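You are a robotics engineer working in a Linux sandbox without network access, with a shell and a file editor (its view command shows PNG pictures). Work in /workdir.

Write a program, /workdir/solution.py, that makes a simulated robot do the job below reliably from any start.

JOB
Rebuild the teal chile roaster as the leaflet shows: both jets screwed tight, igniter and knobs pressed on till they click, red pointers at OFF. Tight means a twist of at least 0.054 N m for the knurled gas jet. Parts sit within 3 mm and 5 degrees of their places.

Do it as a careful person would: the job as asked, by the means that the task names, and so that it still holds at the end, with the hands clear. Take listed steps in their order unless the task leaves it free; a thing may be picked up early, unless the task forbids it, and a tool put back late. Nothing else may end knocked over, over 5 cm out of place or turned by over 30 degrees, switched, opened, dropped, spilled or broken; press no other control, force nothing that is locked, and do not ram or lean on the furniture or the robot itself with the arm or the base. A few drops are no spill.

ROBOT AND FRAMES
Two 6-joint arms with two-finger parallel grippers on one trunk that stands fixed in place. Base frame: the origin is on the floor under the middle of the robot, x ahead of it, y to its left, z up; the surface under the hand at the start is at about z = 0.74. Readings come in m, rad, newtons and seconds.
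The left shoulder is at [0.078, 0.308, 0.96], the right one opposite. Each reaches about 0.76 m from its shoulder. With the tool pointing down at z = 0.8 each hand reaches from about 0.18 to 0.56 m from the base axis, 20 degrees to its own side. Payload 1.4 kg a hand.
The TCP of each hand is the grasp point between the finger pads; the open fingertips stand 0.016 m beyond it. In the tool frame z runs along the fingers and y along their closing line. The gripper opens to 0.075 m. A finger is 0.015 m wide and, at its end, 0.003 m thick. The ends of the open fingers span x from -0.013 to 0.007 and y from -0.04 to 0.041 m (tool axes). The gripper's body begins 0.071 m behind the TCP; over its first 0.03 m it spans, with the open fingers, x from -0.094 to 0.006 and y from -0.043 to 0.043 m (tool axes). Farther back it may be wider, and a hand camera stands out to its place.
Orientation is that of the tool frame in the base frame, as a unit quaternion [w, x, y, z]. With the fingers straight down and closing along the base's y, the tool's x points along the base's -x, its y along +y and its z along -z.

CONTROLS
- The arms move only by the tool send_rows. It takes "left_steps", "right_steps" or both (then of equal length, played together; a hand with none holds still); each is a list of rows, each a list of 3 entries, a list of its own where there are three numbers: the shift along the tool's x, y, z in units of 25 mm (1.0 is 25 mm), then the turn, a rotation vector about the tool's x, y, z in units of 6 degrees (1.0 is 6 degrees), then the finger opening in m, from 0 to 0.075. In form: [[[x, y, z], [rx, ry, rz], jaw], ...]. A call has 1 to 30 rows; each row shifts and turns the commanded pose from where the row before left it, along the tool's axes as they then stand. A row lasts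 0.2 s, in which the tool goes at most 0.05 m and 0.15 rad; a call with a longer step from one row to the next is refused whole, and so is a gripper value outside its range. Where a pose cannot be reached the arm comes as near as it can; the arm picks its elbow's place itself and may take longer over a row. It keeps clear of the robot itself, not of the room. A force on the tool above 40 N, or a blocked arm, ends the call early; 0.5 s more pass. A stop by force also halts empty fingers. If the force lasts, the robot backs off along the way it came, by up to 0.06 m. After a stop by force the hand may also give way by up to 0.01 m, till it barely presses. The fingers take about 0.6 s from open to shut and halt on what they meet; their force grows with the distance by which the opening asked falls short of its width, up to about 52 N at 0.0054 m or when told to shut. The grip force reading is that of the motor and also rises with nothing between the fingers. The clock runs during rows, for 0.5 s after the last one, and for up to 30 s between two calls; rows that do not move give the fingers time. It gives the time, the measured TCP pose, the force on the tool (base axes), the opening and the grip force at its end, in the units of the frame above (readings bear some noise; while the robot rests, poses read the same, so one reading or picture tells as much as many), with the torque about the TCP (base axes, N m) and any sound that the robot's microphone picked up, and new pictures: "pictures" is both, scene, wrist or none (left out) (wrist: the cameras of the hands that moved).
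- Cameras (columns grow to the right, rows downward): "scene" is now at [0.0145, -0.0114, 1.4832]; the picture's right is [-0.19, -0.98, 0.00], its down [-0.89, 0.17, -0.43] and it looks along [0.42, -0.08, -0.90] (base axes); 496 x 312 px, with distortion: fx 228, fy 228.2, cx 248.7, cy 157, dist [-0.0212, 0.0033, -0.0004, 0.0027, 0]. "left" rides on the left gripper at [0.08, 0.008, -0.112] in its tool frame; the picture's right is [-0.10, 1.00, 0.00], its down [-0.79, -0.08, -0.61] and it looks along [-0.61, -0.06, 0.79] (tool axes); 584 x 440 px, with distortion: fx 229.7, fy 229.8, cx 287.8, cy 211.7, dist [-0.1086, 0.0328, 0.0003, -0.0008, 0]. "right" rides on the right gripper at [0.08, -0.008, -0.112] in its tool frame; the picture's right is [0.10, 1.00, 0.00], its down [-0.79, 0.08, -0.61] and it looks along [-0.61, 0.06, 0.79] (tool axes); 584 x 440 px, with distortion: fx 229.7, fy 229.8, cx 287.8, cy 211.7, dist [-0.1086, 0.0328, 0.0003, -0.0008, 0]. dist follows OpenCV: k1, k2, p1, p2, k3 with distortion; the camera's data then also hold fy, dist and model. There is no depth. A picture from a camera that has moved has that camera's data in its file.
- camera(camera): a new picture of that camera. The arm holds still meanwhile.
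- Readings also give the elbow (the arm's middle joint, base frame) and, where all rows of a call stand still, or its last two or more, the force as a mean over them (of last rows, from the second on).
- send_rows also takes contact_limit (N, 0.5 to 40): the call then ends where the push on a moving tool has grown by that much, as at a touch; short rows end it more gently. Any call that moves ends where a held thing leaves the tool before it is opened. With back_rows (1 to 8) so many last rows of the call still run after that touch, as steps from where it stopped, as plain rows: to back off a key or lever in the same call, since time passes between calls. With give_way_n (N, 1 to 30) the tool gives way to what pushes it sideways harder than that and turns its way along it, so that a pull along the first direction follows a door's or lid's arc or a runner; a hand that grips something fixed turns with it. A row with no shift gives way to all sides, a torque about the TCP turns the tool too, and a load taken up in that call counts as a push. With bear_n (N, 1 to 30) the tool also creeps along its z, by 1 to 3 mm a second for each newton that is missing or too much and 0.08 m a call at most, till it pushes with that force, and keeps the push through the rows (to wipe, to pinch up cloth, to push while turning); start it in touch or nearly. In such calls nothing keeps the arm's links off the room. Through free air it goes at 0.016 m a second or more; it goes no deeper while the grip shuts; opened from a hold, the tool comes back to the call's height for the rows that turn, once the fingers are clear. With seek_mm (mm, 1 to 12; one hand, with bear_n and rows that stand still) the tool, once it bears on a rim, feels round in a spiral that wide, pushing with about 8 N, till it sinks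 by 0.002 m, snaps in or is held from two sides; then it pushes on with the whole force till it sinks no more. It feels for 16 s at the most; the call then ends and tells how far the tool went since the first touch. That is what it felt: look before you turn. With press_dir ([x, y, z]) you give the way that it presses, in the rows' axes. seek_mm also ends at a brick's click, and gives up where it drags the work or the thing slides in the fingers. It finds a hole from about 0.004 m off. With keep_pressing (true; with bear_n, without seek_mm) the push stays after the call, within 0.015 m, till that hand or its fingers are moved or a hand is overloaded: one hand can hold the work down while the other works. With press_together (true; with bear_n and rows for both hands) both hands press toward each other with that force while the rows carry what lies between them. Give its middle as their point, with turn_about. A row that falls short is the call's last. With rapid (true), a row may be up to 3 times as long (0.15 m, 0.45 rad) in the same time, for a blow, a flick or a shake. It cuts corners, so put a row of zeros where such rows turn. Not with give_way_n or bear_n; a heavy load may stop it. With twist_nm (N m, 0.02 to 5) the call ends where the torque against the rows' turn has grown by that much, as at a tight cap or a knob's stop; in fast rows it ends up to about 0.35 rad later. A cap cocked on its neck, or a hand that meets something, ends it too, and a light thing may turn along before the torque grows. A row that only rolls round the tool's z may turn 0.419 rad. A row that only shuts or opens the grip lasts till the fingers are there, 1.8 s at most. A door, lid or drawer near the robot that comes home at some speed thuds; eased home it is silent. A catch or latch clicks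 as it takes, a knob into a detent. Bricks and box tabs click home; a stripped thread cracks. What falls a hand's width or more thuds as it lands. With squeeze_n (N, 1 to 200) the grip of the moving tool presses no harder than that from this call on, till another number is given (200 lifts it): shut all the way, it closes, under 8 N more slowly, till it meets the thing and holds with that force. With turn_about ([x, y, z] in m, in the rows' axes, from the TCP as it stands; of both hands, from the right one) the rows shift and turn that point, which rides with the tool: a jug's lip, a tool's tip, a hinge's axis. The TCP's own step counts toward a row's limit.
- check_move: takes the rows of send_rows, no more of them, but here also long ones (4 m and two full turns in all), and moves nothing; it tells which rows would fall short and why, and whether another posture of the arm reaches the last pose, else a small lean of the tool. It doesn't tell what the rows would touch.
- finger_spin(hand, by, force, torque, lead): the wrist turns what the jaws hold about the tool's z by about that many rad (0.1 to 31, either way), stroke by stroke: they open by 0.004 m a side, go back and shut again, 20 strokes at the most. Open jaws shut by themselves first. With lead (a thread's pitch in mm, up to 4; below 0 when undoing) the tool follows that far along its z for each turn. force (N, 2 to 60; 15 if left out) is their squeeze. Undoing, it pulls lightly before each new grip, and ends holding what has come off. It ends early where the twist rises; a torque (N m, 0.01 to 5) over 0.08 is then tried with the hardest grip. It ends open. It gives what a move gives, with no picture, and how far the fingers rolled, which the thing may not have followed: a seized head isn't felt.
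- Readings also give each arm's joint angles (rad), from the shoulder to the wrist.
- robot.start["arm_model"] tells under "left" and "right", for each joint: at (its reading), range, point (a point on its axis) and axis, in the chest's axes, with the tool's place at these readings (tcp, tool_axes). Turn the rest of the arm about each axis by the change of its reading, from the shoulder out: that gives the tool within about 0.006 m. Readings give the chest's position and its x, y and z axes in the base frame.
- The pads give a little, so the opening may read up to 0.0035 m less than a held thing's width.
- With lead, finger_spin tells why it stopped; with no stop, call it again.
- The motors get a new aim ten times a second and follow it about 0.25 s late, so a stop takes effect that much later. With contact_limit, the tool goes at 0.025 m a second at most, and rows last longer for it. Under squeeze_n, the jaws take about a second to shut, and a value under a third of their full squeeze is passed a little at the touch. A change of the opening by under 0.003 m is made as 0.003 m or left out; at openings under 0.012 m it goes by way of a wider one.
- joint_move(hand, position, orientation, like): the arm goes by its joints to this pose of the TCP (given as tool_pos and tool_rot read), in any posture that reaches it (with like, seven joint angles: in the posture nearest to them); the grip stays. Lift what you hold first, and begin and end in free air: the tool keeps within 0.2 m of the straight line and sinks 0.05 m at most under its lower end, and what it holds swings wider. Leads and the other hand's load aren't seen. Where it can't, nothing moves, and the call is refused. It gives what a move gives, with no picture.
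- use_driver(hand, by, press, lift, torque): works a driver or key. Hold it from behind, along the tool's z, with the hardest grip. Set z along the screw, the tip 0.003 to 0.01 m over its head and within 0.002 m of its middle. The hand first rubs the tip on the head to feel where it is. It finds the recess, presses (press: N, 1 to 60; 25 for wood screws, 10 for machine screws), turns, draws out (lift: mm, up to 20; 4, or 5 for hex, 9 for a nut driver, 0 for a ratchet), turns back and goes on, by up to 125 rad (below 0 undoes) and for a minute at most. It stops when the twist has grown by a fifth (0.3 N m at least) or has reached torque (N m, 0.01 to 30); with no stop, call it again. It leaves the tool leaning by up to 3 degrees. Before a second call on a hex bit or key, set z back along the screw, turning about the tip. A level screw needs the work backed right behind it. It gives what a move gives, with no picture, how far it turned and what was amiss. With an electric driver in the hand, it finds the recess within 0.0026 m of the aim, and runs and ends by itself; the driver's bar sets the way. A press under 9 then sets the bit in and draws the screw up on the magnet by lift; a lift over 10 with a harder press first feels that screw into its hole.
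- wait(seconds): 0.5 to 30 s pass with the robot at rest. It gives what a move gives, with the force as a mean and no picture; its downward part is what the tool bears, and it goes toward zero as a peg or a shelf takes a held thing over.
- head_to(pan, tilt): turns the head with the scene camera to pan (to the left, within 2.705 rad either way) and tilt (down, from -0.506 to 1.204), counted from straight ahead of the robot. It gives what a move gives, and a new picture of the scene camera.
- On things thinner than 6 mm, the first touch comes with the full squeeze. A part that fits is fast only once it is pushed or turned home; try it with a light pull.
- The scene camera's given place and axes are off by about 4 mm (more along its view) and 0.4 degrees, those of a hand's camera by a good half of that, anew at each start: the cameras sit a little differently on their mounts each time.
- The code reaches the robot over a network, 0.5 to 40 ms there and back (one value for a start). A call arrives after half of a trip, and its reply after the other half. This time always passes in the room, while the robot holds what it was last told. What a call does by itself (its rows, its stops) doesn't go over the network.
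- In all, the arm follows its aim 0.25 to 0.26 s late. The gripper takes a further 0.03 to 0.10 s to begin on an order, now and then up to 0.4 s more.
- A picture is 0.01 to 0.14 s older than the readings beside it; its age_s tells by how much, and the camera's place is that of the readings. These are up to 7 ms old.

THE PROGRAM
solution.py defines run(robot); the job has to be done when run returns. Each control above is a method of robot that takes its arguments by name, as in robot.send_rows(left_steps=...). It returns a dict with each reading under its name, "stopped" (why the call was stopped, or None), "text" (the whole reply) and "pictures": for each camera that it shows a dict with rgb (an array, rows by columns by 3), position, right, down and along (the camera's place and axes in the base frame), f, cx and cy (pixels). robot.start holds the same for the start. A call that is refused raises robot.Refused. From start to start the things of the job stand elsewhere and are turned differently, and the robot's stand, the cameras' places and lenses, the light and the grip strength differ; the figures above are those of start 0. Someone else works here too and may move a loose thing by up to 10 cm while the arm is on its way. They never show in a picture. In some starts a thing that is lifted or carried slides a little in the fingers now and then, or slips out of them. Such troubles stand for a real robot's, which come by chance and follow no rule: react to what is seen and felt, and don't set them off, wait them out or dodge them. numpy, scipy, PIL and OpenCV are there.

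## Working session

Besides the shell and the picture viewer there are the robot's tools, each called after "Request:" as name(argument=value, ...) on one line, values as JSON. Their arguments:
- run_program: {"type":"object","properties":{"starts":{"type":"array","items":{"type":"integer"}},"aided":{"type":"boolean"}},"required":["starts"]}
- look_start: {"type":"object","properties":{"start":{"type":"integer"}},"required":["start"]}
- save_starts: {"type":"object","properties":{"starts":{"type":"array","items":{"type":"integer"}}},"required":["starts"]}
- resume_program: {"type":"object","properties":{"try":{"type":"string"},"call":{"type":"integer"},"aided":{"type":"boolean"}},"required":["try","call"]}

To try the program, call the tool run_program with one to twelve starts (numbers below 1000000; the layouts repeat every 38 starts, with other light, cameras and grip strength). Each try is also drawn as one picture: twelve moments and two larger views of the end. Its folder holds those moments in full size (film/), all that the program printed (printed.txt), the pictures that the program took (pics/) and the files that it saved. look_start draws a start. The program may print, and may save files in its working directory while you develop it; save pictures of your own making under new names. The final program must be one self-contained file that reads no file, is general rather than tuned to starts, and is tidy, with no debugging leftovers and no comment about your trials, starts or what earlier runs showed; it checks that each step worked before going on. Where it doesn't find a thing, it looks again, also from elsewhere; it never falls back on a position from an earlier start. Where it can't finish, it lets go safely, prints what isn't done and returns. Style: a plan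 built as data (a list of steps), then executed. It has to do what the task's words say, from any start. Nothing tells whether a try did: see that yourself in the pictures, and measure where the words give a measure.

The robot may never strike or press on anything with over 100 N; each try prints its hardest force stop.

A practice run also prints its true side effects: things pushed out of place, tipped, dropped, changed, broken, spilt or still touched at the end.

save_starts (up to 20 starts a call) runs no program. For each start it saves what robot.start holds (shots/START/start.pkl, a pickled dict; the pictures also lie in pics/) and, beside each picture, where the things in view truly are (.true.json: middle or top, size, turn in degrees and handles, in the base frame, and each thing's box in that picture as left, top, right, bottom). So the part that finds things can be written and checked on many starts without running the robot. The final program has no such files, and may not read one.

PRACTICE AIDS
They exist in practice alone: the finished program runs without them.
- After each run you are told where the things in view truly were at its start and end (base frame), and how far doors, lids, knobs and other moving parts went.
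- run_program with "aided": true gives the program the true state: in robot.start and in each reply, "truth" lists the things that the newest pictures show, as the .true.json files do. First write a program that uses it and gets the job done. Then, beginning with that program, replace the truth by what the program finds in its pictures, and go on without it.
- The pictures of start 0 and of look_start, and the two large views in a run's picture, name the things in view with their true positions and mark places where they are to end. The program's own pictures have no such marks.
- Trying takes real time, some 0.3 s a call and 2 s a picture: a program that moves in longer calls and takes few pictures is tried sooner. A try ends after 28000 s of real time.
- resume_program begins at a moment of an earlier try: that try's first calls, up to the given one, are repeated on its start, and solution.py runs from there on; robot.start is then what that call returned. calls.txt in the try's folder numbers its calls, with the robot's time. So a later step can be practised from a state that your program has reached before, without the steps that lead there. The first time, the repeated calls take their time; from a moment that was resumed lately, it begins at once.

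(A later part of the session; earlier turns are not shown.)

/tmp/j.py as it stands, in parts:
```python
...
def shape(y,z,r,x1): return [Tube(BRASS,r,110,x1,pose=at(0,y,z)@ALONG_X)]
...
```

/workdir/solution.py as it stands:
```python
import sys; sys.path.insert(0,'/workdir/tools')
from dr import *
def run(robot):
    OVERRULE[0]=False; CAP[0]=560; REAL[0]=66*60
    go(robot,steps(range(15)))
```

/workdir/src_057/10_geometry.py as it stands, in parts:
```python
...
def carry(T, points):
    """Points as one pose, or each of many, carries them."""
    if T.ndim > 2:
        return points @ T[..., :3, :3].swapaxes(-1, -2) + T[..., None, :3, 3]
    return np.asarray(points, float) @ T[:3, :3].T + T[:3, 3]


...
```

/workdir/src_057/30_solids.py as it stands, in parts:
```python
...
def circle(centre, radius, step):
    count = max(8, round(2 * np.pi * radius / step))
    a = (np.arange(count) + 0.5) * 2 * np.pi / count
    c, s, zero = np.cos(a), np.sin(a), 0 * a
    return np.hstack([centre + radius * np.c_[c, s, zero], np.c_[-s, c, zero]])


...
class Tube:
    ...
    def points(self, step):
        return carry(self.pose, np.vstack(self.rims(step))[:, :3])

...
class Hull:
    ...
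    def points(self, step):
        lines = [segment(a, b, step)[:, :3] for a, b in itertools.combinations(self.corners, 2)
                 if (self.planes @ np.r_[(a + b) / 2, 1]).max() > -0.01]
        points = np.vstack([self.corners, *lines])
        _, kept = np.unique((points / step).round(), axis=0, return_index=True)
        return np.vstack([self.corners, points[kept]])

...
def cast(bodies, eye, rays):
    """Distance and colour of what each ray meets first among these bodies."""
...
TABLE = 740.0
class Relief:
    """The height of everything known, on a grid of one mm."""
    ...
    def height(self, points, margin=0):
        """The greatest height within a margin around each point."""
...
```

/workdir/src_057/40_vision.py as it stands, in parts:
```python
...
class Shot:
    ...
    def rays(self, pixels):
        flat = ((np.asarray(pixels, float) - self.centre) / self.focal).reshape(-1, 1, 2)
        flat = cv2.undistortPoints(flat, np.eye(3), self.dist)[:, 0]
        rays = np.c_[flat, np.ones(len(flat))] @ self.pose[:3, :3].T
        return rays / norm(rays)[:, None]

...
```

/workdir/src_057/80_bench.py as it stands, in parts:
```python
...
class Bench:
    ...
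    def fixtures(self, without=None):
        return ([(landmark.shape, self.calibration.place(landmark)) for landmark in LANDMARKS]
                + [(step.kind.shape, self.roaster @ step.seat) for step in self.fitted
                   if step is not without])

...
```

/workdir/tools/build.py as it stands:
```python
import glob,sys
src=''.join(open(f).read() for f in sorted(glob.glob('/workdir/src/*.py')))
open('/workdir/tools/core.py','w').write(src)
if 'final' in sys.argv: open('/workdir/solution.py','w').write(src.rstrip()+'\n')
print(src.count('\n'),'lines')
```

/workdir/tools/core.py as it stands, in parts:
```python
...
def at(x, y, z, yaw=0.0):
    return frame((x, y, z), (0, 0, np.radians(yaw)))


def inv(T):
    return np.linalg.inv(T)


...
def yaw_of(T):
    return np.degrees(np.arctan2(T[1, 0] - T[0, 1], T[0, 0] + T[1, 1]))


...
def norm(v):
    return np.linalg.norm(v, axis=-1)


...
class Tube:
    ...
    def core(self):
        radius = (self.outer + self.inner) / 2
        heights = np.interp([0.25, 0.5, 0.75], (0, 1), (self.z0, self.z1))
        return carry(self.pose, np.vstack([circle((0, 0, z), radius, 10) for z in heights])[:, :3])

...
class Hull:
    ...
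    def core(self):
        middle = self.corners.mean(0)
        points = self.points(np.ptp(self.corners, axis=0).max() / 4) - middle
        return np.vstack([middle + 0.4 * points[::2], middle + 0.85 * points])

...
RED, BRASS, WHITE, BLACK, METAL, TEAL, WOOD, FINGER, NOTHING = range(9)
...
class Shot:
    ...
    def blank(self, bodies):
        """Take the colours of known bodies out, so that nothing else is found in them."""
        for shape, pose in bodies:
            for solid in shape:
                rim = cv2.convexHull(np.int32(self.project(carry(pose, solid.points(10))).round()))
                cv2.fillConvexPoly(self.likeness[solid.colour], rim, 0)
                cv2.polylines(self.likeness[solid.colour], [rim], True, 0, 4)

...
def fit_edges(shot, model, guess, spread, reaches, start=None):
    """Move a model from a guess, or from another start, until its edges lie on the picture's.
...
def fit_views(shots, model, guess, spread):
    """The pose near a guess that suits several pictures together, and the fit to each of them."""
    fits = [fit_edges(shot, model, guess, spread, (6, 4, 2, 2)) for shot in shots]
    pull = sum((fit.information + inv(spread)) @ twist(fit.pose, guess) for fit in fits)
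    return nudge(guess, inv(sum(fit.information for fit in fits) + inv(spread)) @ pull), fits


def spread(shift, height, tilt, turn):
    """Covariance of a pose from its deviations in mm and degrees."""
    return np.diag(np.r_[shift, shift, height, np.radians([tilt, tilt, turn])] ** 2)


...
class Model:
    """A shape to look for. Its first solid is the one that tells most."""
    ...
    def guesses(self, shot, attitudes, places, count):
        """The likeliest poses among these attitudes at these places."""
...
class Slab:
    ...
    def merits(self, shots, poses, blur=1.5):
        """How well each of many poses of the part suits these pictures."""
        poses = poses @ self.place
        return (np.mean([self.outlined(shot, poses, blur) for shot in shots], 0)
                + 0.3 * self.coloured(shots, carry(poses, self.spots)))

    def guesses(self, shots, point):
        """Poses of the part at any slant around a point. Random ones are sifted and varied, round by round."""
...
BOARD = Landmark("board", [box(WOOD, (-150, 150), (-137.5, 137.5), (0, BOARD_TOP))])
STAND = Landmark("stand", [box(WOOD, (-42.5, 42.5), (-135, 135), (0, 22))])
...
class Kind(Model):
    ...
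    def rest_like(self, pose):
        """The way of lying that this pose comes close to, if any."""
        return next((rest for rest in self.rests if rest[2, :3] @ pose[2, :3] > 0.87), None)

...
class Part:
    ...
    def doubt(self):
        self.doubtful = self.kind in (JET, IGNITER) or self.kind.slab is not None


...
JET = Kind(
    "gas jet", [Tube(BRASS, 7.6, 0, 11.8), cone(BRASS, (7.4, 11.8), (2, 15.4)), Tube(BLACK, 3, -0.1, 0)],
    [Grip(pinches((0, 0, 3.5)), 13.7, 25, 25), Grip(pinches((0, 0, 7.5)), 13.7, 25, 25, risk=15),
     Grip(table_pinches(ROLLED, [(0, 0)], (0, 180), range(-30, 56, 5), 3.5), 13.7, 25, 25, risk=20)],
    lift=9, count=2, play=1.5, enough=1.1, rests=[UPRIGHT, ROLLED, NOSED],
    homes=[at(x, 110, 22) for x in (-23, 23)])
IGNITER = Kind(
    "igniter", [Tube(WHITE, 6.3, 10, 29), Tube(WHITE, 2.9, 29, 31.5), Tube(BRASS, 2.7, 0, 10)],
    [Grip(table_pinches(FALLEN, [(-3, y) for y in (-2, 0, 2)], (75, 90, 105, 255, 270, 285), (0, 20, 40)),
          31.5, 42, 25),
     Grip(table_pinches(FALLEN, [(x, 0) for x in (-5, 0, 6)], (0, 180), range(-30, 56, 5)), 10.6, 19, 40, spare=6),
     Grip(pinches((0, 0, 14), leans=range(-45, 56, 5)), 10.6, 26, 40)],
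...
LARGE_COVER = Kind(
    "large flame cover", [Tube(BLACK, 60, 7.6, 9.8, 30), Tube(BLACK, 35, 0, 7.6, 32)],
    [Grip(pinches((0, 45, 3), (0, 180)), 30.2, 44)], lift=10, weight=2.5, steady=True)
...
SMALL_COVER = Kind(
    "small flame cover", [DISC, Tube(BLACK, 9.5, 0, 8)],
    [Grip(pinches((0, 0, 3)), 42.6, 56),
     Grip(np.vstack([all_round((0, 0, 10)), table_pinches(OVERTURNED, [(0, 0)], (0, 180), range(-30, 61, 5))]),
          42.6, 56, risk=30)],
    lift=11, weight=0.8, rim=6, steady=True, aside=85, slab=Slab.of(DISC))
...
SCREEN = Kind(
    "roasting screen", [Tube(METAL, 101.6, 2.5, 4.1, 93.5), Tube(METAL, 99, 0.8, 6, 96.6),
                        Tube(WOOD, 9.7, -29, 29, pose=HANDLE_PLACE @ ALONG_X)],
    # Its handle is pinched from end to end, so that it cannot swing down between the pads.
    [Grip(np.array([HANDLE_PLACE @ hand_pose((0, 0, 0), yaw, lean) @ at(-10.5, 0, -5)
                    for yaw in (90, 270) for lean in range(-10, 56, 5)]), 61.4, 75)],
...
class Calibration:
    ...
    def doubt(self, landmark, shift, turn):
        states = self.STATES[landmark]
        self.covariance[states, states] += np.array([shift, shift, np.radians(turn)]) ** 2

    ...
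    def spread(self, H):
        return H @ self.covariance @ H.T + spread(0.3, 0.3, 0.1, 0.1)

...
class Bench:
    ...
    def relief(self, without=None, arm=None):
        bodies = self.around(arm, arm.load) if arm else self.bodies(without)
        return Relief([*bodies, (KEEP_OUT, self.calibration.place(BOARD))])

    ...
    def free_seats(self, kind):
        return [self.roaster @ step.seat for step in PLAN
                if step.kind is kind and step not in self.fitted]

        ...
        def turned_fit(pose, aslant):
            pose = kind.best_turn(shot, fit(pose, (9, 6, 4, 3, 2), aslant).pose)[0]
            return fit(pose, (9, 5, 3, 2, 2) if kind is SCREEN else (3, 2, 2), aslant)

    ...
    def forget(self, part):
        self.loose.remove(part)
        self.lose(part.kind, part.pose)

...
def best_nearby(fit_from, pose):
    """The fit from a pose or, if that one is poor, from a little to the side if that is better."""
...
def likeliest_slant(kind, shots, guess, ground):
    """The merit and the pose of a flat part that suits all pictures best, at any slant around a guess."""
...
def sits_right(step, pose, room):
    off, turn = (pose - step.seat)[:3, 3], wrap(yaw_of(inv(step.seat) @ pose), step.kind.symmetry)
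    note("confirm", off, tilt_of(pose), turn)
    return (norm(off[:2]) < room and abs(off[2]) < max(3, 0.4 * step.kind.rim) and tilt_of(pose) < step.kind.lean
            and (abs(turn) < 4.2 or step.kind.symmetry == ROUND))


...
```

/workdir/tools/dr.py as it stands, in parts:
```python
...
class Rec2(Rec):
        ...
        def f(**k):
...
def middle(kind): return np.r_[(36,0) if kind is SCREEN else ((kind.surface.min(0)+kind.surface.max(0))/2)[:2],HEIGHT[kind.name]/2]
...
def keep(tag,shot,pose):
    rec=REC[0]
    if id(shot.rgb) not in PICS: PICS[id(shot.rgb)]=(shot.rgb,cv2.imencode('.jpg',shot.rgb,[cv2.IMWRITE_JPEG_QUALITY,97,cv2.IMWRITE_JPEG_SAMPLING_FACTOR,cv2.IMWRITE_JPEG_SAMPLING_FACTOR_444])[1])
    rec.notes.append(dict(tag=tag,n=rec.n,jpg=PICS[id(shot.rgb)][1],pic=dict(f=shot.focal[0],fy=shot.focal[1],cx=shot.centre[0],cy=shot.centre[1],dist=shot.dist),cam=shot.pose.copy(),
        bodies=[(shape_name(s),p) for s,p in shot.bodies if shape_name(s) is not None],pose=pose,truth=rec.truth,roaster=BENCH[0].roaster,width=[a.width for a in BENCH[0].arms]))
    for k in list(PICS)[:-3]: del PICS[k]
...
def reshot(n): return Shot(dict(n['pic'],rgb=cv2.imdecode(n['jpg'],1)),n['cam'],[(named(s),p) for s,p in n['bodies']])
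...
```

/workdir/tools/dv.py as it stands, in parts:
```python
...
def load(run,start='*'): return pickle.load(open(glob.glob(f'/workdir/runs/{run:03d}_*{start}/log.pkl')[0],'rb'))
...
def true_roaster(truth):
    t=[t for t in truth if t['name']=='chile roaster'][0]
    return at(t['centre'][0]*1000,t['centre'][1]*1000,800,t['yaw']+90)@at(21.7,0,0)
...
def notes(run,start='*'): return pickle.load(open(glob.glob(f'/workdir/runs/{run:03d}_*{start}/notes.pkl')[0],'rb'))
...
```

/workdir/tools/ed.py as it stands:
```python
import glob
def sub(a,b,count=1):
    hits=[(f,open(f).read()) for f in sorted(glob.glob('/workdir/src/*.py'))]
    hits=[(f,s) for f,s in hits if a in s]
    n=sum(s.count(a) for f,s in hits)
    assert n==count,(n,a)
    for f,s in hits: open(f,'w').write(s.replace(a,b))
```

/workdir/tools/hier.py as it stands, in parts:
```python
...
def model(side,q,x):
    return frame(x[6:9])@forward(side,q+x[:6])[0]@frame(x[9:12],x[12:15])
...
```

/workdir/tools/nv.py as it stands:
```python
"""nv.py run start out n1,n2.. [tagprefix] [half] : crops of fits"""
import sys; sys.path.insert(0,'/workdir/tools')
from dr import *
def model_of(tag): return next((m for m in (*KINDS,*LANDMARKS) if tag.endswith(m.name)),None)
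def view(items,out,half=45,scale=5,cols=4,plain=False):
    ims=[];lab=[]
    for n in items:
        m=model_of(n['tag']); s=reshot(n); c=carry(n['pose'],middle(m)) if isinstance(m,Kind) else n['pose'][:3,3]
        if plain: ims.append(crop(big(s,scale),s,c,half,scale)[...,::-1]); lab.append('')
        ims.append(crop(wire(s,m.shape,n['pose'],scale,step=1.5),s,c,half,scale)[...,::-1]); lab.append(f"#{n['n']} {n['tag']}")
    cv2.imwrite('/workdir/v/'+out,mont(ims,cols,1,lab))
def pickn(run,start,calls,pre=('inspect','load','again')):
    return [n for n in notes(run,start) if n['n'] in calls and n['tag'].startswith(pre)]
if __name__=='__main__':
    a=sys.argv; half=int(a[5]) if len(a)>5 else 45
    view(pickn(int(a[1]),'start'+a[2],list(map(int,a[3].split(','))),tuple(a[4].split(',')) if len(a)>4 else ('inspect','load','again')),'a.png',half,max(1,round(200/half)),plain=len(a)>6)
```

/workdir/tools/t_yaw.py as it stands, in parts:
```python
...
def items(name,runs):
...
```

View /workdir/v/a.png

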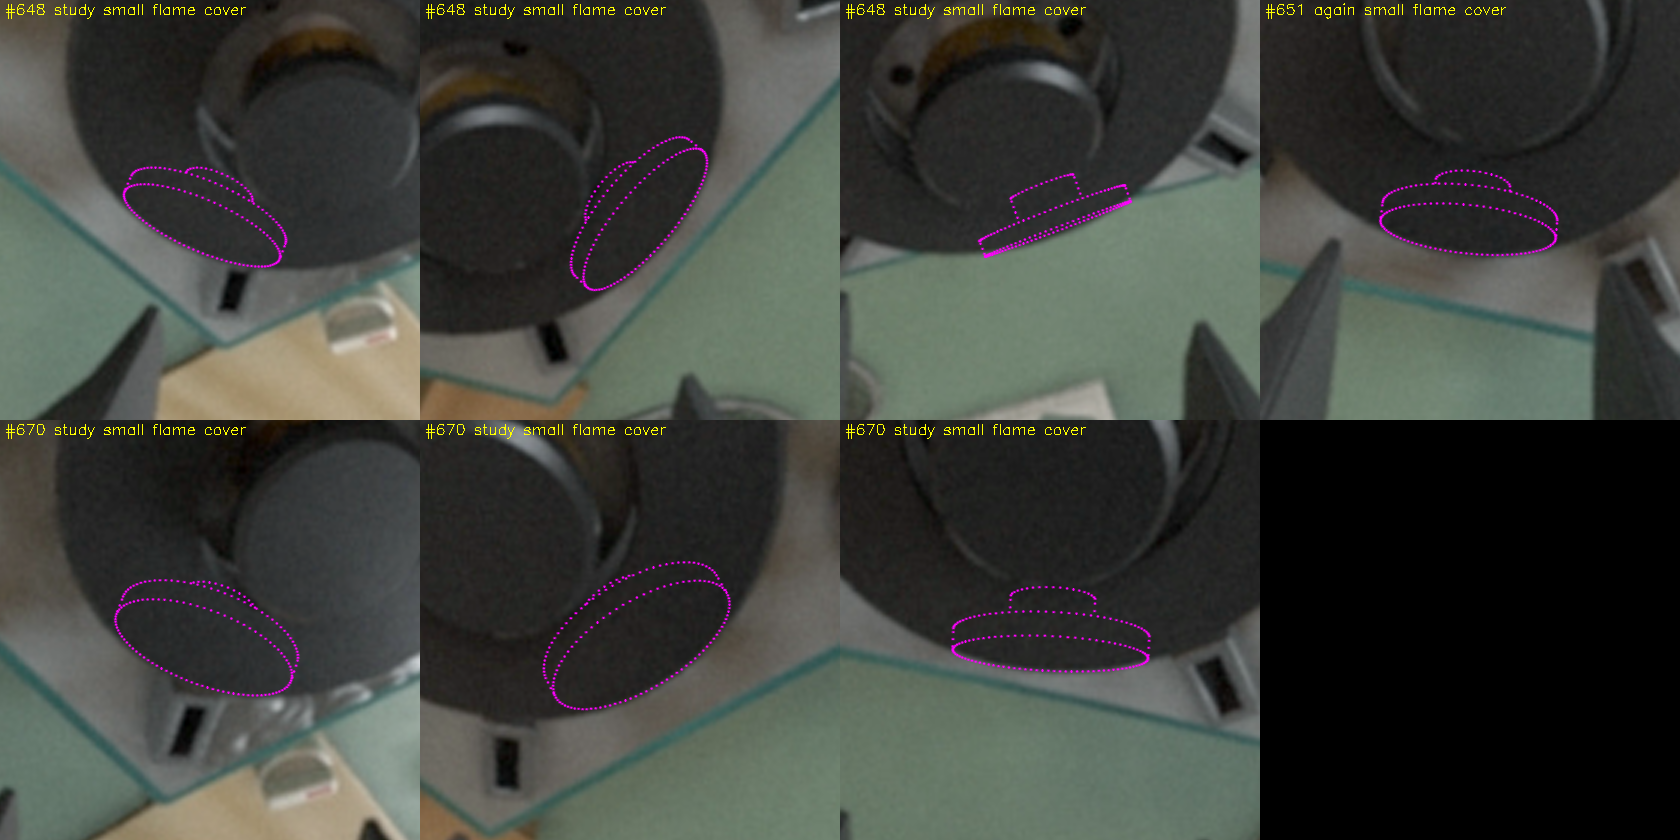

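```bash
cd /workdir/tools; cat > /tmp/e1.py <<'E'
from ed import sub
sub("""        # Where the roaster's steel meets its teal, there is a dark edge even without the model.
        if (rim := (inside == BLACK) & (behind == TEAL)).any():
            keep[rim] &= cast(others, shot.eye, shot.rays((pixels - 3 * outward)[rim]))[1] != METAL
""","""        # An edge tells nothing where a black thing behind it ends too, or where the roaster's steel meets its teal.
        if (dark := keep & (inside == BLACK)).any():
            under = cast(others, shot.eye, shot.rays((pixels - 3 * outward)[dark]))[1]
            keep[dark] = (under != BLACK) & ~((under == METAL) & (behind[dark] == TEAL))
""")
sub("""            high = ground.height(carry(placed, under[under[:, 2] < 2])).max()
""","""            high = ground.floor(carry(placed, under[under[:, 2] < 2])).max()
""")
sub("""        floor = Relief(self.fixtures()).height(points + circle((0, 0, 0), 3, 3)[:, None, :3]).min(0)
        rise = (np.minimum(floor, TABLE + BOARD_TOP) - points[:, 2]).max()
""","""        rise = (np.minimum(Relief(self.fixtures()).floor(points), TABLE + BOARD_TOP) - points[:, 2]).max()
""")
E
PYTHONPATH=$PYTHONPATH:/workdir/tools python /tmp/e1.py; sed -n 153,190p ../src/30_solids.py; cat fake.py | head -60; cat ../src/70_arm.py
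```

```text
TABLE = 740.0


class Relief:
    """The height of everything known, on a grid of one mm."""

    CORNER, SIZE = np.array([0, -800]), np.array([1000, 1600])

    def __init__(self, bodies):
        self.maps = {0: np.full(self.SIZE, TABLE, np.float32)}
        layers = [(carry(pose, solid.points(30))[:, 2].max(), solid.footprint(pose))
                  for shape, pose in bodies for solid in shape]
        for top, outlines in sorted(layers, key=lambda layer: layer[0]):
            paint(self.maps[0], outlines, max(TABLE, top), self.CORNER)

    def height(self, points, margin=0):
        """The greatest height within a margin around each point."""
        if margin not in self.maps:
            kernel = cv2.getStructuringElement(cv2.MORPH_ELLIPSE if margin < 10 else cv2.MORPH_RECT,
                                               (2 * margin + 1,) * 2)
            self.maps[margin] = cv2.dilate(self.maps[0], kernel)
        cells = np.clip(points[..., :2] - self.CORNER + 0.5, 0, self.SIZE - 1).astype(int)
        return self.maps[margin][cells[..., 0], cells[..., 1]]

    def clearance(self, poses, points, margin):
        """By how much the points stay above everything, at one pose or at each of many."""
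        points = carry(poses, points)
        return (points[..., 2] - self.height(points, margin)).min(-1)


import sys; sys.path.insert(0,'/workdir/tools')
from dv import *
core.note=lambda *a:None
START=pickle.load(open('/workdir/shots/0/start.pkl','rb'))
def fake_bench(s,drag=True,L=None,flip=0):
    b=Bench(Fake(START)); L=L or layout(s); c=b.calibration; rng=np.random.default_rng(s)
    R=true_roaster(L)
    if drag: R[0,3]=352 if abs(yaw_of(R))<90 else 327
    c.put(ROASTER,R,1,1)
    sup=sorted([part_pose(t) for t in L if t['name']=='pan support'],key=lambda T:T[1,3])
    S=sup[0]@at(0,109,-6); S=at(*S[:2,3],740,wrap(yaw_of(S),180)); c.put(STAND,S,1,1); c.put(BOARD,at(S[0,3]+112,S[1,3]+590,740),1,1)
    for t in L:
        if t['name'] in KINDNAMES:
            T=part_pose(t); k=kind_of(t)
            if k is IGNITER and t['tilt']>45: T=at(*(1000*np.array(t['centre'][:2])),740,t['yaw']+180*flip)@at(3,0,0)@k.rests[1]
            if k is KNOB: T=T@at(0,0,0,rng.choice([0,180]))
            if k is not SUPPORT: b.loose.append(Part(k,T))
    b.loose+=[Part(SUPPORT,h) for h in b.homes(SUPPORT)]
    for k in(JET,IGNITER):
        for h in b.homes(k):
            if b.missing(k) and all(norm((p.pose-h)[:3,3])>10 for p in b.loose): b.loose.append(Part(k,h))
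    return b
def lean(T): return np.degrees(np.arccos(-T[2,2]))*(1 if T[2,0]<=0 else -1)
def plan(b,step):
    txt=''
    for n in range(5):
        r=min((Route(b,p,step) for p in b.loose if p.kind is step.kind),key=lambda r:r.cost)
        if r.cost>HOPELESS: txt+=' FAIL%.0f'%r.cost; break
        a=r.arm; W=r.part.pose@r.grasp; a.hold=r.grip; a.held=inv(r.grasp); a.load=r.part; b.loose.remove(r.part)
        d=Route(b,r.part,step); a.load=None; b.loose.append(r.part); V=d.station@r.grasp
        txt+=('%.0f'%r.cost if n==0 else '+')+a.side[0].upper()+'%s%.0f/%.1f>%.0f'%('abc'[step.kind.grips.index(r.grip)],lean(W),a.angles(W)[2],lean(V))
        r.part.pose=d.station
        if d.final: break
    b.loose.remove(r.part); b.fitted.append(step); return txt
if __name__=='__main__':
    for s in map(int,sys.argv[1:]):
        b=fake_bench(s); t0=time.time()
        print(s,' '.join(plan(b,step) for step in PLAN),'t%.0f'%(time.time()-t0),flush=True)
# ------------------------------------------------------------------ an arm

TRAVEL_HEIGHT = 845.0    # nothing of the hand or its load goes lower between two places
EASY_BEND = 0.85         # an elbow that is bent less reads badly and may stall
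TRUNK = (170, 860)       # the hand is kept ahead of this x or above this z
DITHER = np.outer([1, -0.85, 0.7, -0.55, 0.4, -0.25, 0.1, 0], [12, 16, -16, 16, 16, 16]) / 1000


class Arm:
    """Moves one arm between true poses, through its joint angles."""

    def __init__(self, robot, side, calibration):
        self.robot, self.side, self.calibration = robot, side, calibration
        self.sign = np.sign(SHOULDER[side][1])
        self.take(robot.start)
        self.mount = inv(forward(side, self.q)[0]) @ camera_pose(robot.start["pictures"][side])
        self.lens_shift = np.zeros(3)
        self.command = self.q     # the joint angles last asked for
        self.bias = np.zeros(6)   # by how much they lead the readings at rest
        self.jaw = 75.0           # the opening asked for
        self.load = None          # the part in the hand
        self.hold = None          # the grip that holds it
        self.held = np.eye(4)     # its pose in the tool frame
        self.weight = 0.0         # how much of it the arm bears
        self.adrift = False       # whether rows fell short, which leaves the command unknown
        self.clicks = 0
        self.failures = []        # poses of the hand that did not work

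    def take(self, reply):
        read = frame(1000 * np.array(reply[self.side + "_tool_pos"]))
        w, x, y, z = reply[self.side + "_tool_rot"]
        read[:3, :3] = Rotation.from_quat([x, y, z, w]).as_matrix()
        self.reply, self.q = reply, inverse(self.side, read)
        self.width = 1000 * reply[self.side + "_width"]

    @property
    def pose(self):
        return self.calibration.pose(self.side, self.q)

    def heading(self, point):
        return np.degrees(np.arctan2(*(point - SHOULDER[self.side])[1::-1]))

    def angles(self, poses, least_bend=LOW[2]):
        return self.calibration.angles(self.side, poses, least_bend)

    def strain(self, poses):
        """A cost for each pose that grows near the arm's limits and is infinite beyond them."""
        q = self.angles(poses, 0.0)
        margin = np.minimum(q - LOW, HIGH - q).min(-1)
        bend = np.minimum(q[..., 2], inverse(self.side, poses)[..., 2])
        room = (carry(poses, HAND_CORNERS)[..., ::2] - TRUNK).max(-1).min(-1)
        cost = (100 * np.maximum(0, 1.05 - bend) ** 2 + 300 * np.maximum(0, 0.22 - margin) ** 2
                + 0.1 * np.maximum(0, 25 - room) ** 2 + 20 * np.maximum(0, -2.0 - q[..., 1]))
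        return np.where((margin > 0.03) & (bend > LOW[2]) & (room > 5), cost, np.inf)

    def aim(self, pose, force=(0, 0, 0), least_bend=LOW[2]):
        """The joint angles to ask for, for the hand to carry its load at a pose and push so."""
        q = np.clip(self.angles(pose, least_bend), LOW, HIGH)
        lift = np.array([0, 0, self.weight])
        wrench = np.r_[lift + force, np.cross(pose[:3, :3] @ self.held[:3, 3], lift)]
        return q + self.bias + forward(self.side, q)[1].T @ wrench / STIFFNESS

    def overshoot(self, poses, force):
        """The poses that have to be asked for, for the hand to push so at each of these."""
        return np.reshape([self.calibration.pose(self.side, self.aim(pose, force)) for pose in poses], (-1, 4, 4))

    def rows(self, path):
        """The argument of a call with one row for each set of joint angles."""
        poses = np.array([forward(self.side, q)[0] for q in (self.command, *path)])
        steps = inv(poses[:-1]) @ poses[1:]
        turns = Rotation.from_matrix(steps[:, :3, :3]).as_rotvec(degrees=True)
        return {self.side + "_steps": [[shift.tolist(), turn.tolist(), self.jaw / 1000]
                                       for shift, turn in zip(steps[:, :3, 3] / 25, turns / 6)]}

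    def can_follow(self, path):
        """Whether the robot finds a path clear of itself."""
        path = np.array(path)[np.linspace(0, len(path) - 1, 30).round().astype(int)]
        return "fall short" not in self.robot.check_move(**self.rows(path))["text"]

    def play(self, path, **options):
        path = np.clip(path, LOW - 0.03, HIGH + 0.01)
        for piece in np.split(path, range(30, len(path), 30)):
            self.take(self.robot.send_rows(**self.rows(piece), **options))
            self.command = self.q if self.reply["stopped"] else piece[-1]
            self.clicks += any(sound in self.reply["text"] for sound in ("snap", "click"))
            self.adrift |= "out of reach" in self.reply["text"]
            if why := self.reply["stopped"]:
                raise (Blocked if "blocked" in why else Trouble)(f"the {self.side} arm stopped: {why}")
            if "meet the other arm" in self.reply["text"]:
                self.anchor()
                raise Blocked("the arms are in each other's way")
        if self.adrift:
            self.anchor()

    def anchor(self):
        """Command the pose where the hand is."""
        position, orientation, like = (self.reply[f"{self.side}_{name}"]
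                                       for name in ("tool_pos", "tool_rot", "joint angles"))
        self.command = self.q
        with suppress(self.robot.Refused):
            self.take(self.robot.joint_move(hand=self.side, position=position, orientation=orientation, like=like))
            self.adrift = False

    def paced(self, path, pace):
        """Rows through these joint angles at up to so many mm a row, easing in and out."""
        path = np.array([self.command, *path])
        poses = [forward(self.side, q)[0] for q in path]
        steps = np.array([twist(b, a) for a, b in zip(poses, poses[1:])])
        costs = np.max([norm(steps[:, :3]), 320 * norm(steps[:, 3:]),
                        250 * abs(np.diff(path, axis=0)).max(1)], 0) / pace
        marks = np.r_[0, np.cumsum(costs + 1e-6)]
        count = int(np.ceil(marks[-1])) + 2
        speeds = np.minimum(1, np.minimum(np.arange(count), np.arange(count)[::-1]) * 0.4 + 0.3)
        times = np.cumsum(speeds) / speeds.sum() * marks[-1]
        return np.transpose([np.interp(times, marks, joint) for joint in path.T])

    def follow(self, path, pace=40.0):
        self.play(self.paced(path, pace))

    def straight(self, start, end):
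        """Joint angles along a line. Where it rises, the elbow is not stretched further."""
        lower = min(start, end, key=lambda pose: pose[2, 3])
        upright = norm(twist(end, start)[:2]) < 3
        least_bend = min(EASY_BEND, self.angles(lower)[2] - 0.15) if upright else 0
        step = twist(end, start)
        count = int(max(norm(step[:3]) / 15, norm(step[3:]) / 0.06)) + 1
        return [self.aim(nudge(start, step * k / count), least_bend=max(LOW[2], least_bend))
                for k in range(1, count + 1)]

    def line(self, *poses, pace=25.0):
        self.follow([q for ends in zip((self.pose, *poses), poses) for q in self.straight(*ends)], pace)

    def outline(self):
        """Points on the hand and its load, in the tool frame. The load may turn between the pads."""
        load = [carry(pivoted(self.held, angle), self.load.kind.surface) for angle in (-25, 0, 25) if self.load]
        return np.vstack([*hand_points(round(self.width)), *load])

    def way_to(self, pose, relief):
        """A path straight up, across above everything on the way, and straight down to the pose."""
        points, floor = self.outline(), TRAVEL_HEIGHT

        def aloft(T):
            return raised(T, max(0, floor - carry(T, points)[:, 2].min()))

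        def eased(T):
            return self.calibration.pose(self.side, self.angles(aloft(T), EASY_BEND))

        for floor in np.arange(floor, 1000, 12):
            q0, q1 = self.angles(eased(self.pose)), self.angles(eased(pose))
            across = np.array([eased(self.calibration.pose(self.side, q))
                               for q in np.linspace(q0, q1, int(abs(q1 - q0).max() / 0.05) + 2)])
            if relief.clearance(across, points, 22).min() > 20:
                break
        return (self.straight(self.pose, aloft(self.pose)) + [self.aim(T) for T in across]
                + self.straight(aloft(pose), pose))

    def shake(self, q, size=1.0):
        """Ask for these joint angles, and shake the joints' friction off."""
        lead = self.paced([q], 20)[:-1] if abs(q - self.command).max() > 0.025 else []
        self.play([*lead, *q + size * DITHER])

    def settle(self, pose, within=0.6, tries=4, point=(0, 0, 0)):
        """Correct until a point of the hand is in place."""
        for k in range(tries):
            self.shake(self.aim(pose))
            lag = np.clip(self.angles(pose), LOW, HIGH) - self.q
            self.bias = np.clip(self.bias + (0.5 if k else 0.8) * lag, -0.08, 0.08)
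            error = carry(pose, point) - carry(self.pose, point)
            if norm(error[:2]) < within and abs(error[2]) < 2 * within:
                break

    def relax(self):
        """Stop pushing and carrying, so that the arm does not spring when it lets go."""
        self.weight = 0.0
        self.follow([self.q + self.bias], 20)

    def grip(self, opening, **options):
        self.jaw = float(np.clip(opening, 0, 75))
        self.play([self.command], **options)

    def shoot(self, bodies):
        picture = self.robot.camera(camera=self.side)["pictures"][self.side]
        self.q = inverse(self.side, camera_pose(picture) @ inv(self.mount))
        self.calibration.moved_to(self.side, self.q)
        shot = Shot(picture, None)
        self.locate(shot, bodies)
        return shot

    def locate(self, shot, bodies):
        """Give a shot the camera's pose and the bodies in view, as they are known by now."""
        hand = self.pose
        shot.pose = hand @ frame(self.lens_shift) @ self.mount
        shot.bodies = [(hand_shape(round(self.width)), hand), *bodies]

    def spread_at(self, point):
        """The covariance with which the camera tells the pose of a thing at this point."""
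        return self.calibration.spread(self.calibration.sensitivity(self.side, self.q, point))
```

```bash
cd /workdir/tools; cat > /tmp/e1.py <<'E'
from ed import sub
sub("""    def clearance(self, poses, points, margin):
""","""    def floor(self, points):
        \"\"\"The least height close by each of some points.\"\"\"
        return self.height(points + circle((0, 0, 0), 3, 3)[:, None, :3]).min(0)

    def clearance(self, poses, points, margin):
""")
E
PYTHONPATH=$PYTHONPATH:/workdir/tools python /tmp/e1.py; cd ..; python tools/build.py; cd tools; cat > /tmp/t1.py <<'E'
from nv import *
import core; core.note=lambda *a:None
from collections import defaultdict
# studies of slabs
def studies(run,start):
    G=defaultdict(list)
    for n in notes(run,start):
        if n['tag'].startswith('study') and model_of(n['tag']).slab: G[n['n'],n['tag']].append(n)
    return G
for (c,tag),g in list(studies(57,'start117').items())[:4]:
    kind=model_of(tag); shots=[reshot(n) for n in g]
    others=[b for b in shots[0].bodies if b[0] is not kind.shape and b[0][0].colour!=FINGER]
    for s in shots: s.blank([b for b in others if b[0] is not LARGE_COVER.shape])
    seat=g[0]['roaster']@at(2.5,-.5,44)
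    for guess in (seat,g[0]['pose']):
        m,p=likeliest_slant(kind,shots,guess,Relief(others))
        print(c,tag,'%.2f'%m,fmt(inv(g[0]['roaster'])@p))
    pose,fits=fit_views(shots,kind,seat,spread(2.5,2.5,4,4)); print('  seat',[(round(f.score,2),f.count) for f in fits],kind.slab.merits(shots,pose[None]))
N=notes(57,'start115')
for n in N:
    if n['tag']=='again igniter':
        s=reshot(n); fx=[b for b in s.bodies if b[0] is STAND.shape or b[0] is BOARD.shape]; g=Relief(fx)
        pose=[p for sh,p in s.bodies if sh is IGNITER.shape][0]; rest=IGNITER.rest_like(pose)
        if rest is None: continue
        placed,under=pose@inv(rest),carry(rest,IGNITER.surface); u=carry(placed,under[under[:,2]<2])
        print(n['n'],fmt(pose),g.height(u).max(),g.floor(u).max(),fmt(n['pose']))
E
PYTHONPATH=$PYTHONPATH:/workdir/tools python /tmp/t1.py; cat > /tmp/v1.py <<'E'
from nv import *
view(pickn(57,'start115',[408,443,464,488,552],('again ign',)),'a.png',45,4,6,plain=True)
E
PYTHONPATH=$PYTHONPATH:/workdir/tools python /tmp/v1.py
```

```text
2649 lines
648 study small flame cover 0.87 (3.4 -4.3 67.2 | yaw 1.4 tilt 3.9)
648 study small flame cover 0.84 (4.5 -2.9 47.2 | yaw -4.4 tilt 5.8)
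  seat [(np.float64(0.51), 40), (np.float64(0.55), 46), (np.float64(0.69), 36)] [0.4]
670 study small flame cover 0.86 (3.9 -3.3 67.8 | yaw 33.4 tilt 6.8)
670 study small flame cover 0.75 (46.7 7.5 62.1 | yaw 123.8 tilt 36.8)
  seat [(np.float64(0.6), 44), (np.float64(0.57), 52), (np.float64(0.41), 49)] [0.4]
692 study small flame cover 0.93 (1.0 0.1 42.3 | yaw -0.6 tilt 6.6)
692 study small flame cover 0.47 (33.1 10.0 46.7 | yaw 18.1 tilt 39.9)
  seat [(np.float64(0.29), 30), (np.float64(0.81), 39), (np.float64(0.52), 48)] [0.4]
713 study small flame cover 0.96 (2.9 -1.5 47.8 | yaw 67.4 tilt 6.9)
713 study small flame cover 0.91 (3.7 -0.8 47.8 | yaw 5.7 tilt 10.9)
  seat [(np.float64(0.64), 49), (np.float64(0.56), 48), (np.float64(0.44), 48)] [0.5]
99 (439.0 -283.6 746.0 | yaw 88.9 tilt 90.0) 740.0 740.0 (440.1 -283.9 746.0 | yaw 88.5 tilt 90.0)
408 (439.9 -284.6 745.9 | yaw 89.7 tilt 90.0) 740.0 740.0 (434.4 -284.8 747.9 | yaw 101.6 tilt 85.9)
443 (442.4 -281.1 745.9 | yaw 90.2 tilt 89.9) 740.0 740.0 (437.5 -281.0 747.7 | yaw 101.9 tilt 86.2)
464 (444.5 -276.8 745.8 | yaw 88.8 tilt 90.0) 740.0 740.0 (440.7 -276.7 747.1 | yaw 101.5 tilt 84.9)
488 (446.7 -266.6 745.9 | yaw 77.1 tilt 89.9) 740.0 740.0 (446.0 -266.9 745.1 | yaw 86.8 tilt 81.5)
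507 (473.7 -237.0 745.9 | yaw 104.4 tilt 90.0) 740.0 740.0 (471.6 -234.7 746.0 | yaw 102.3 tilt 90.0)
517 (429.8 -234.1 746.0 | yaw 102.3 tilt 90.0) 740.0 740.0 (419.6 -243.1 746.0 | yaw 98.5 tilt 90.0)
529 (420.4 -244.9 745.8 | yaw 99.6 tilt 90.0) 740.0 740.0 (420.0 -246.5 745.9 | yaw 99.4 tilt 90.0)
552 (281.7 -240.1 746.0 | yaw 0.3 tilt 90.0) 740.0 740.0 (278.9 -242.2 745.8 | yaw -0.4 tilt 90.0)
```

View /workdir/v/a.png

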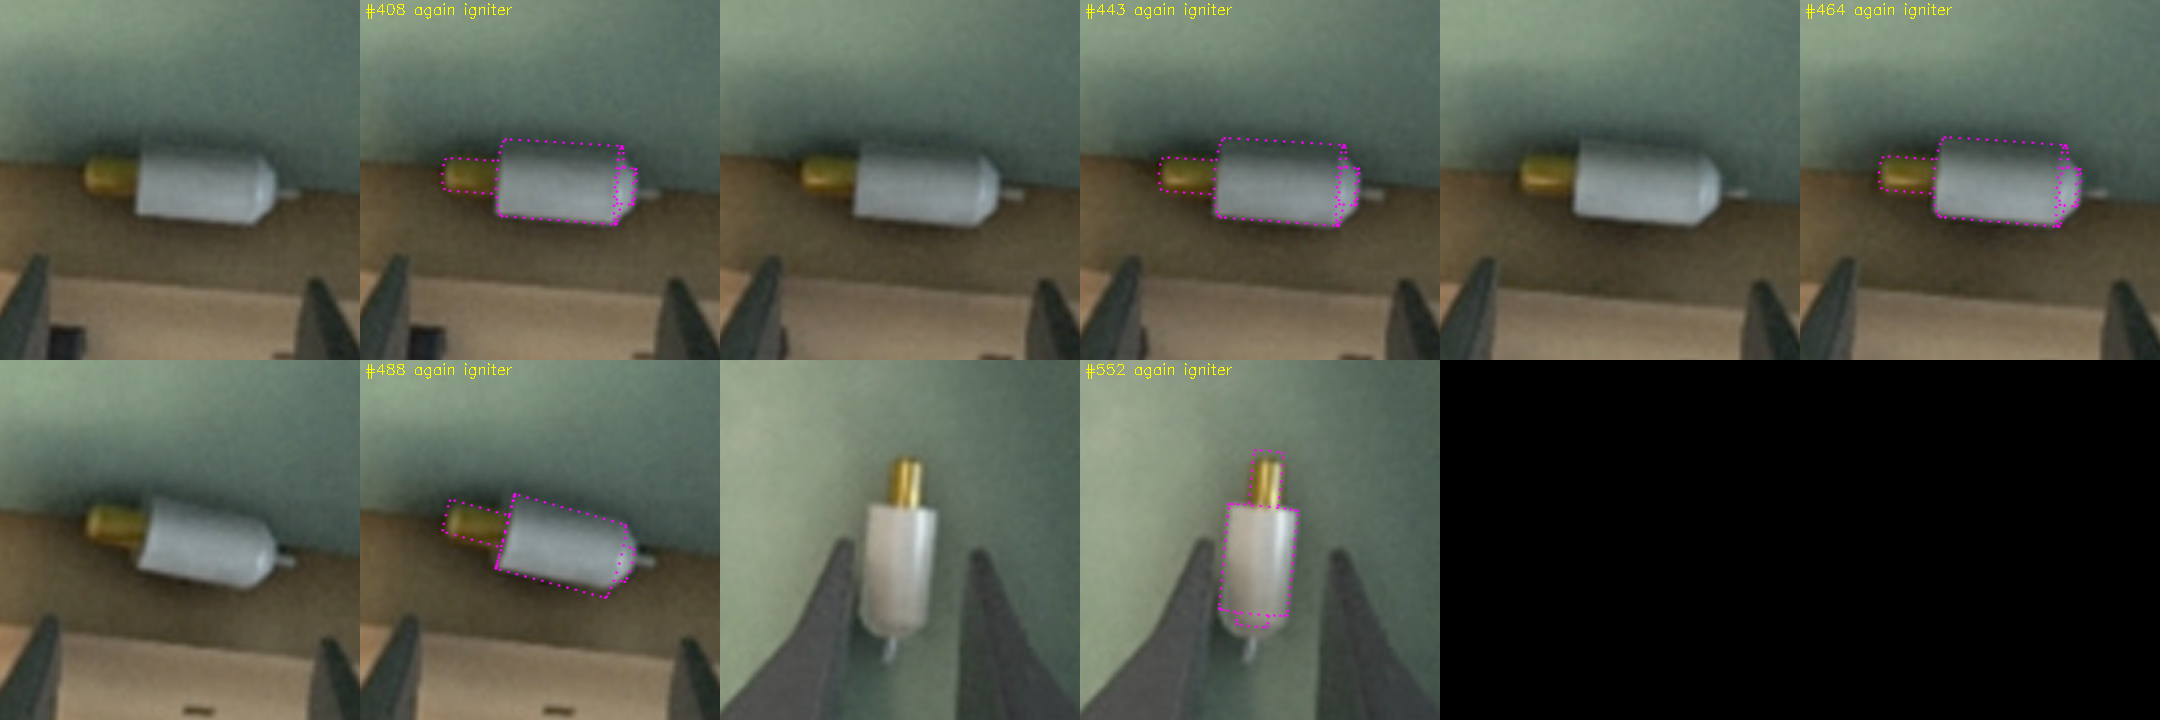

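```bash
cd /workdir/tools; cat > /tmp/e1.py <<'E'
from ed import sub
sub("""        if 0.25 < first.score < 0.6 and (second := turned_fit(first.pose, True)).score > first.score + 0.15:
            return second
        return first
""","""        if kind in (JET, IGNITER) or not 0.25 < first.score < 0.6:
            return first
        second = turned_fit(first.pose, True)
        return second if second.score > first.score + 0.15 else first
""")
sub("""            merit, pose = likeliest_slant(kind, shots, part.pose, self.relief(without=part))
""","""            seats = [seat for seat in self.free_seats(kind) if norm(seat[:3, 3] - point) < 70]
            merit, pose = likeliest_slant(kind, shots, part.pose, seats, self.relief(without=part))
""")
sub("""def likeliest_slant(kind, shots, guess, ground):
    \"\"\"The merit and the pose of a flat part that suits all pictures best, at any slant around a guess.\"\"\"
    options = []
    for pose in (guess, *kind.slab.guesses(shots, carry(guess, kind.surface.mean(0)))):
""","""def likeliest_slant(kind, shots, guess, seats, ground):
    \"\"\"The merit and the pose of a flat part that suits all pictures best, on a seat or at any slant near a guess.\"\"\"
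    options = []
    for pose in (guess, *seats, *kind.slab.guesses(shots, carry(guess, kind.surface.mean(0)))):
""")
sub("""        options.append((np.mean([fit.score for fit in fits]) + kind.slab.merits(shots, pose[None])[0] - 0.03 * gap,
                        pose))
""","""        seated = kind is SMALL_COVER and any(norm((pose - seat)[:3, 3]) < 6 for seat in seats)    # black on black
        merit = np.mean([fit.score for fit in fits]) + kind.slab.merits(shots, pose[None])[0]
        options.append((merit + (0.25 if seated else -0.03 * gap), pose))
""")
sub("""    # At first the part is asked to sit well inside the 3 mm, since this measure has its own error.
    room = min(3.0, 2.2 + 0.25 * bench.rejected.count(step))
""","""    # A part with much play is first asked to sit well inside the 3 mm, since this measure has its own error.
    # The others are held in place by their holes or stems, once they are down on them.
    room = min(3.0, 2.2 + 0.25 * bench.rejected.count(step)) if step.kind.steady or step.kind is SCREEN else 3.8
""")
sub("""    if not poses:
        bench.forget(part)
    part.doubt()
    bench.rejected.append(step)
""","""    if not poses:
        bench.forget(part)
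    elif not sits_right(step, mean, 5):
        part.doubt()
    bench.rejected.append(step)
""")
E
PYTHONPATH=$PYTHONPATH:/workdir/tools python /tmp/e1.py; cd ..; python tools/build.py; cd tools; cat > /tmp/t1.py <<'E'
from nv import *
import core; core.note=lambda *a:None
from collections import defaultdict
G=defaultdict(list)
for n in notes(57,'start117'):
    if n['tag'].startswith('study small'): G[n['n'],n['tag']].append(n)
for (c,tag),g in list(G.items())[:6]:
    kind=model_of(tag); shots=[reshot(n) for n in g]
    others=[b for b in shots[0].bodies if b[0] is not kind.shape and b[0][0].colour!=FINGER]
    for s in shots: s.blank([b for b in others if b[0] is not LARGE_COVER.shape])
    m,p=likeliest_slant(kind,shots,g[0]['pose'],[g[0]['roaster']@at(0,0,44)],Relief(others))
    print(c,tag,'%.2f'%m,fmt(inv(g[0]['roaster'])@p))
for n in notes(57,'start115'):
    if n['tag']=='again igniter' and n['n'] in(408,443,464,488):
        s=reshot(n); pose=[p for sh,p in s.bodies if sh is IGNITER.shape][0]
        f=best_nearby(lambda p:fit_edges(s,IGNITER,p,spread(6,.5,.5,8)+spread(1,1,.3,.3),(9,6,4,3,2)),pose); print(n['n'],fmt(pose),fmt(f.pose),'%.2f'%f.score)
E
cat > /tmp/t2.py <<'E'
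from nv import *
import core; core.note=lambda *a:None
R={}
for f in sorted(glob.glob('/workdir/runs/057_start*/notes.pkl'))+sorted(glob.glob('/workdir/runs/052_start*/notes.pkl')):
    N=pickle.load(open(f,'rb'))
    for n in N:
        if n['tag'] not in('load roasting screen','inspect roasting screen'): continue
        s=reshot(n); T=[t for t in n['truth'] if t['name']=='roasting screen']; Rs=[t for t in n['truth'] if t['name']=='chile roaster']
        if not T or not Rs: continue
        true=carry(inv(true_roaster(Rs)),1000*np.array(T[0]['centre']))
        if abs(true[0])>15 or abs(yaw_of(true_roaster(Rs)))>90: continue
        hands=[p for nm,p in n['bodies'] if isinstance(nm,int)]
        tag='inspect' if n['tag'].startswith('ins') else 'watch' if len(hands)>1 else 'own'
        if tag=='own': continue
        for k in (0,0.5,1.0):
            M=Model('rim',[Tube(METAL,101.6+k,2.5,4.1,93.5+k),Tube(METAL,99+k,0.8,6,96.6+k)]+([] if tag=='watch' else SCREEN.shape[2:]))
            s.bodies=[b for b in s.bodies if b[0] is not SCREEN.shape]
            fit=fit_edges(s,M,n['pose'],spread(2,2,2,2),(4,3,2,2))
            R.setdefault((tag,k),[]).append([*(carry(inv(n['roaster']),carry(fit.pose,middle(SCREEN)))-true),fit.score])
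for k,v in sorted(R.items()): print(k,len(v),np.round(np.mean(v,0),2).tolist(),np.round(np.std(v,0),2).tolist())
E
export PYTHONPATH=$PYTHONPATH:/workdir/tools; python /tmp/t1.py & python /tmp/t2.py; wait; grep -h "verdict\|confirm" ../runs/057_start125/log.txt | tail -16
```

```text
2654 lines
648 study small flame cover 1.26 (1.8 -0.8 41.9 | yaw 0.2 tilt 3.3)
670 study small flame cover 1.21 (3.3 -2.2 41.8 | yaw 0.1 tilt 4.8)
692 study small flame cover 1.24 (1.0 0.3 42.2 | yaw -0.8 tilt 6.5)
713 study small flame cover 1.29 (3.7 -0.8 47.8 | yaw 5.7 tilt 10.9)
738 study small flame cover 1.18 (1.2 0.1 42.7 | yaw -0.3 tilt 5.8)
758 study small flame cover 1.24 (2.9 -2.1 41.7 | yaw -0.0 tilt 3.5)
408 (439.9 -284.6 745.9 | yaw 89.7 tilt 90.0) (437.7 -285.1 746.5 | yaw 93.8 tilt 90.0) 0.64
443 (442.4 -281.1 745.9 | yaw 90.2 tilt 89.9) (441.0 -281.9 746.0 | yaw 92.0 tilt 90.0) 0.50
464 (444.5 -276.8 745.8 | yaw 88.8 tilt 90.0) (442.9 -277.3 746.1 | yaw 92.0 tilt 90.0) 0.58
488 (446.7 -266.6 745.9 | yaw 77.1 tilt 89.9) (446.3 -265.1 745.7 | yaw 74.0 tilt 89.9) 0.70
('inspect', 0) 68 [0.0, -0.01, 0.66, 0.72] [0.91, 0.8, 0.97, 0.05]
('inspect', 0.5) 68 [0.54, 0.26, -0.34, 0.72] [0.84, 0.9, 1.07, 0.05]
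('inspect', 1.0) 68 [1.09, 0.52, -1.34, 0.72] [0.88, 1.15, 1.15, 0.05]
('watch', 0) 24 [-1.0, 1.51, 1.63, 0.73] [1.0, 0.54, 1.28, 0.05]
('watch', 0.5) 24 [-0.68, 0.95, 0.62, 0.73] [1.05, 0.57, 1.12, 0.05]
('watch', 1.0) 24 [-0.31, 0.39, -0.45, 0.74] [1.1, 0.6, 1.1, 0.05]
#653 t1170 verdict True True [1.4 0.6 0. ] 0
#730 t1320 confirm [ 0.7  0.8 -1.4] 0.33 0.51
#730 t1320 verdict True True [-0.7 -1.6 -0.5] 0
#769 t1397 confirm [ 0.6 -0.8 -1.9] 0.63 -0.82
#769 t1397 verdict True True [-0.8  0.7 -0.5] 0
#814 t1480 confirm [-0.4 -0.7  8.3] 9.57 -0.22
#820 t1487 confirm [ 0.7 -0.5  8.6] 8.50 -0.56
#820 t1487 verdict False False [ 4.8 -5.4  5.5] 10
#874 t1575 confirm [ 0.3  0.2 -1. ] 0.26 -0.21
#874 t1575 verdict True True [ 0.5 -1.6 -0.5] 0
#913 t1644 confirm [ 0.7 -0.3 -1.1] 0.57 0.01
#913 t1644 verdict True True [ 1.5  0.7 -0.5] 0
#941 t1696 confirm [-0.3 -0.   1.2] 0.57 -0.70
#941 t1696 verdict True True [ 2.1 -1.   0. ] 0
#987 t1778 confirm [-0.3  0.6  1.8] 0.39 0.69
#987 t1778 verdict True True [1.8 0.7 0. ] 0
```

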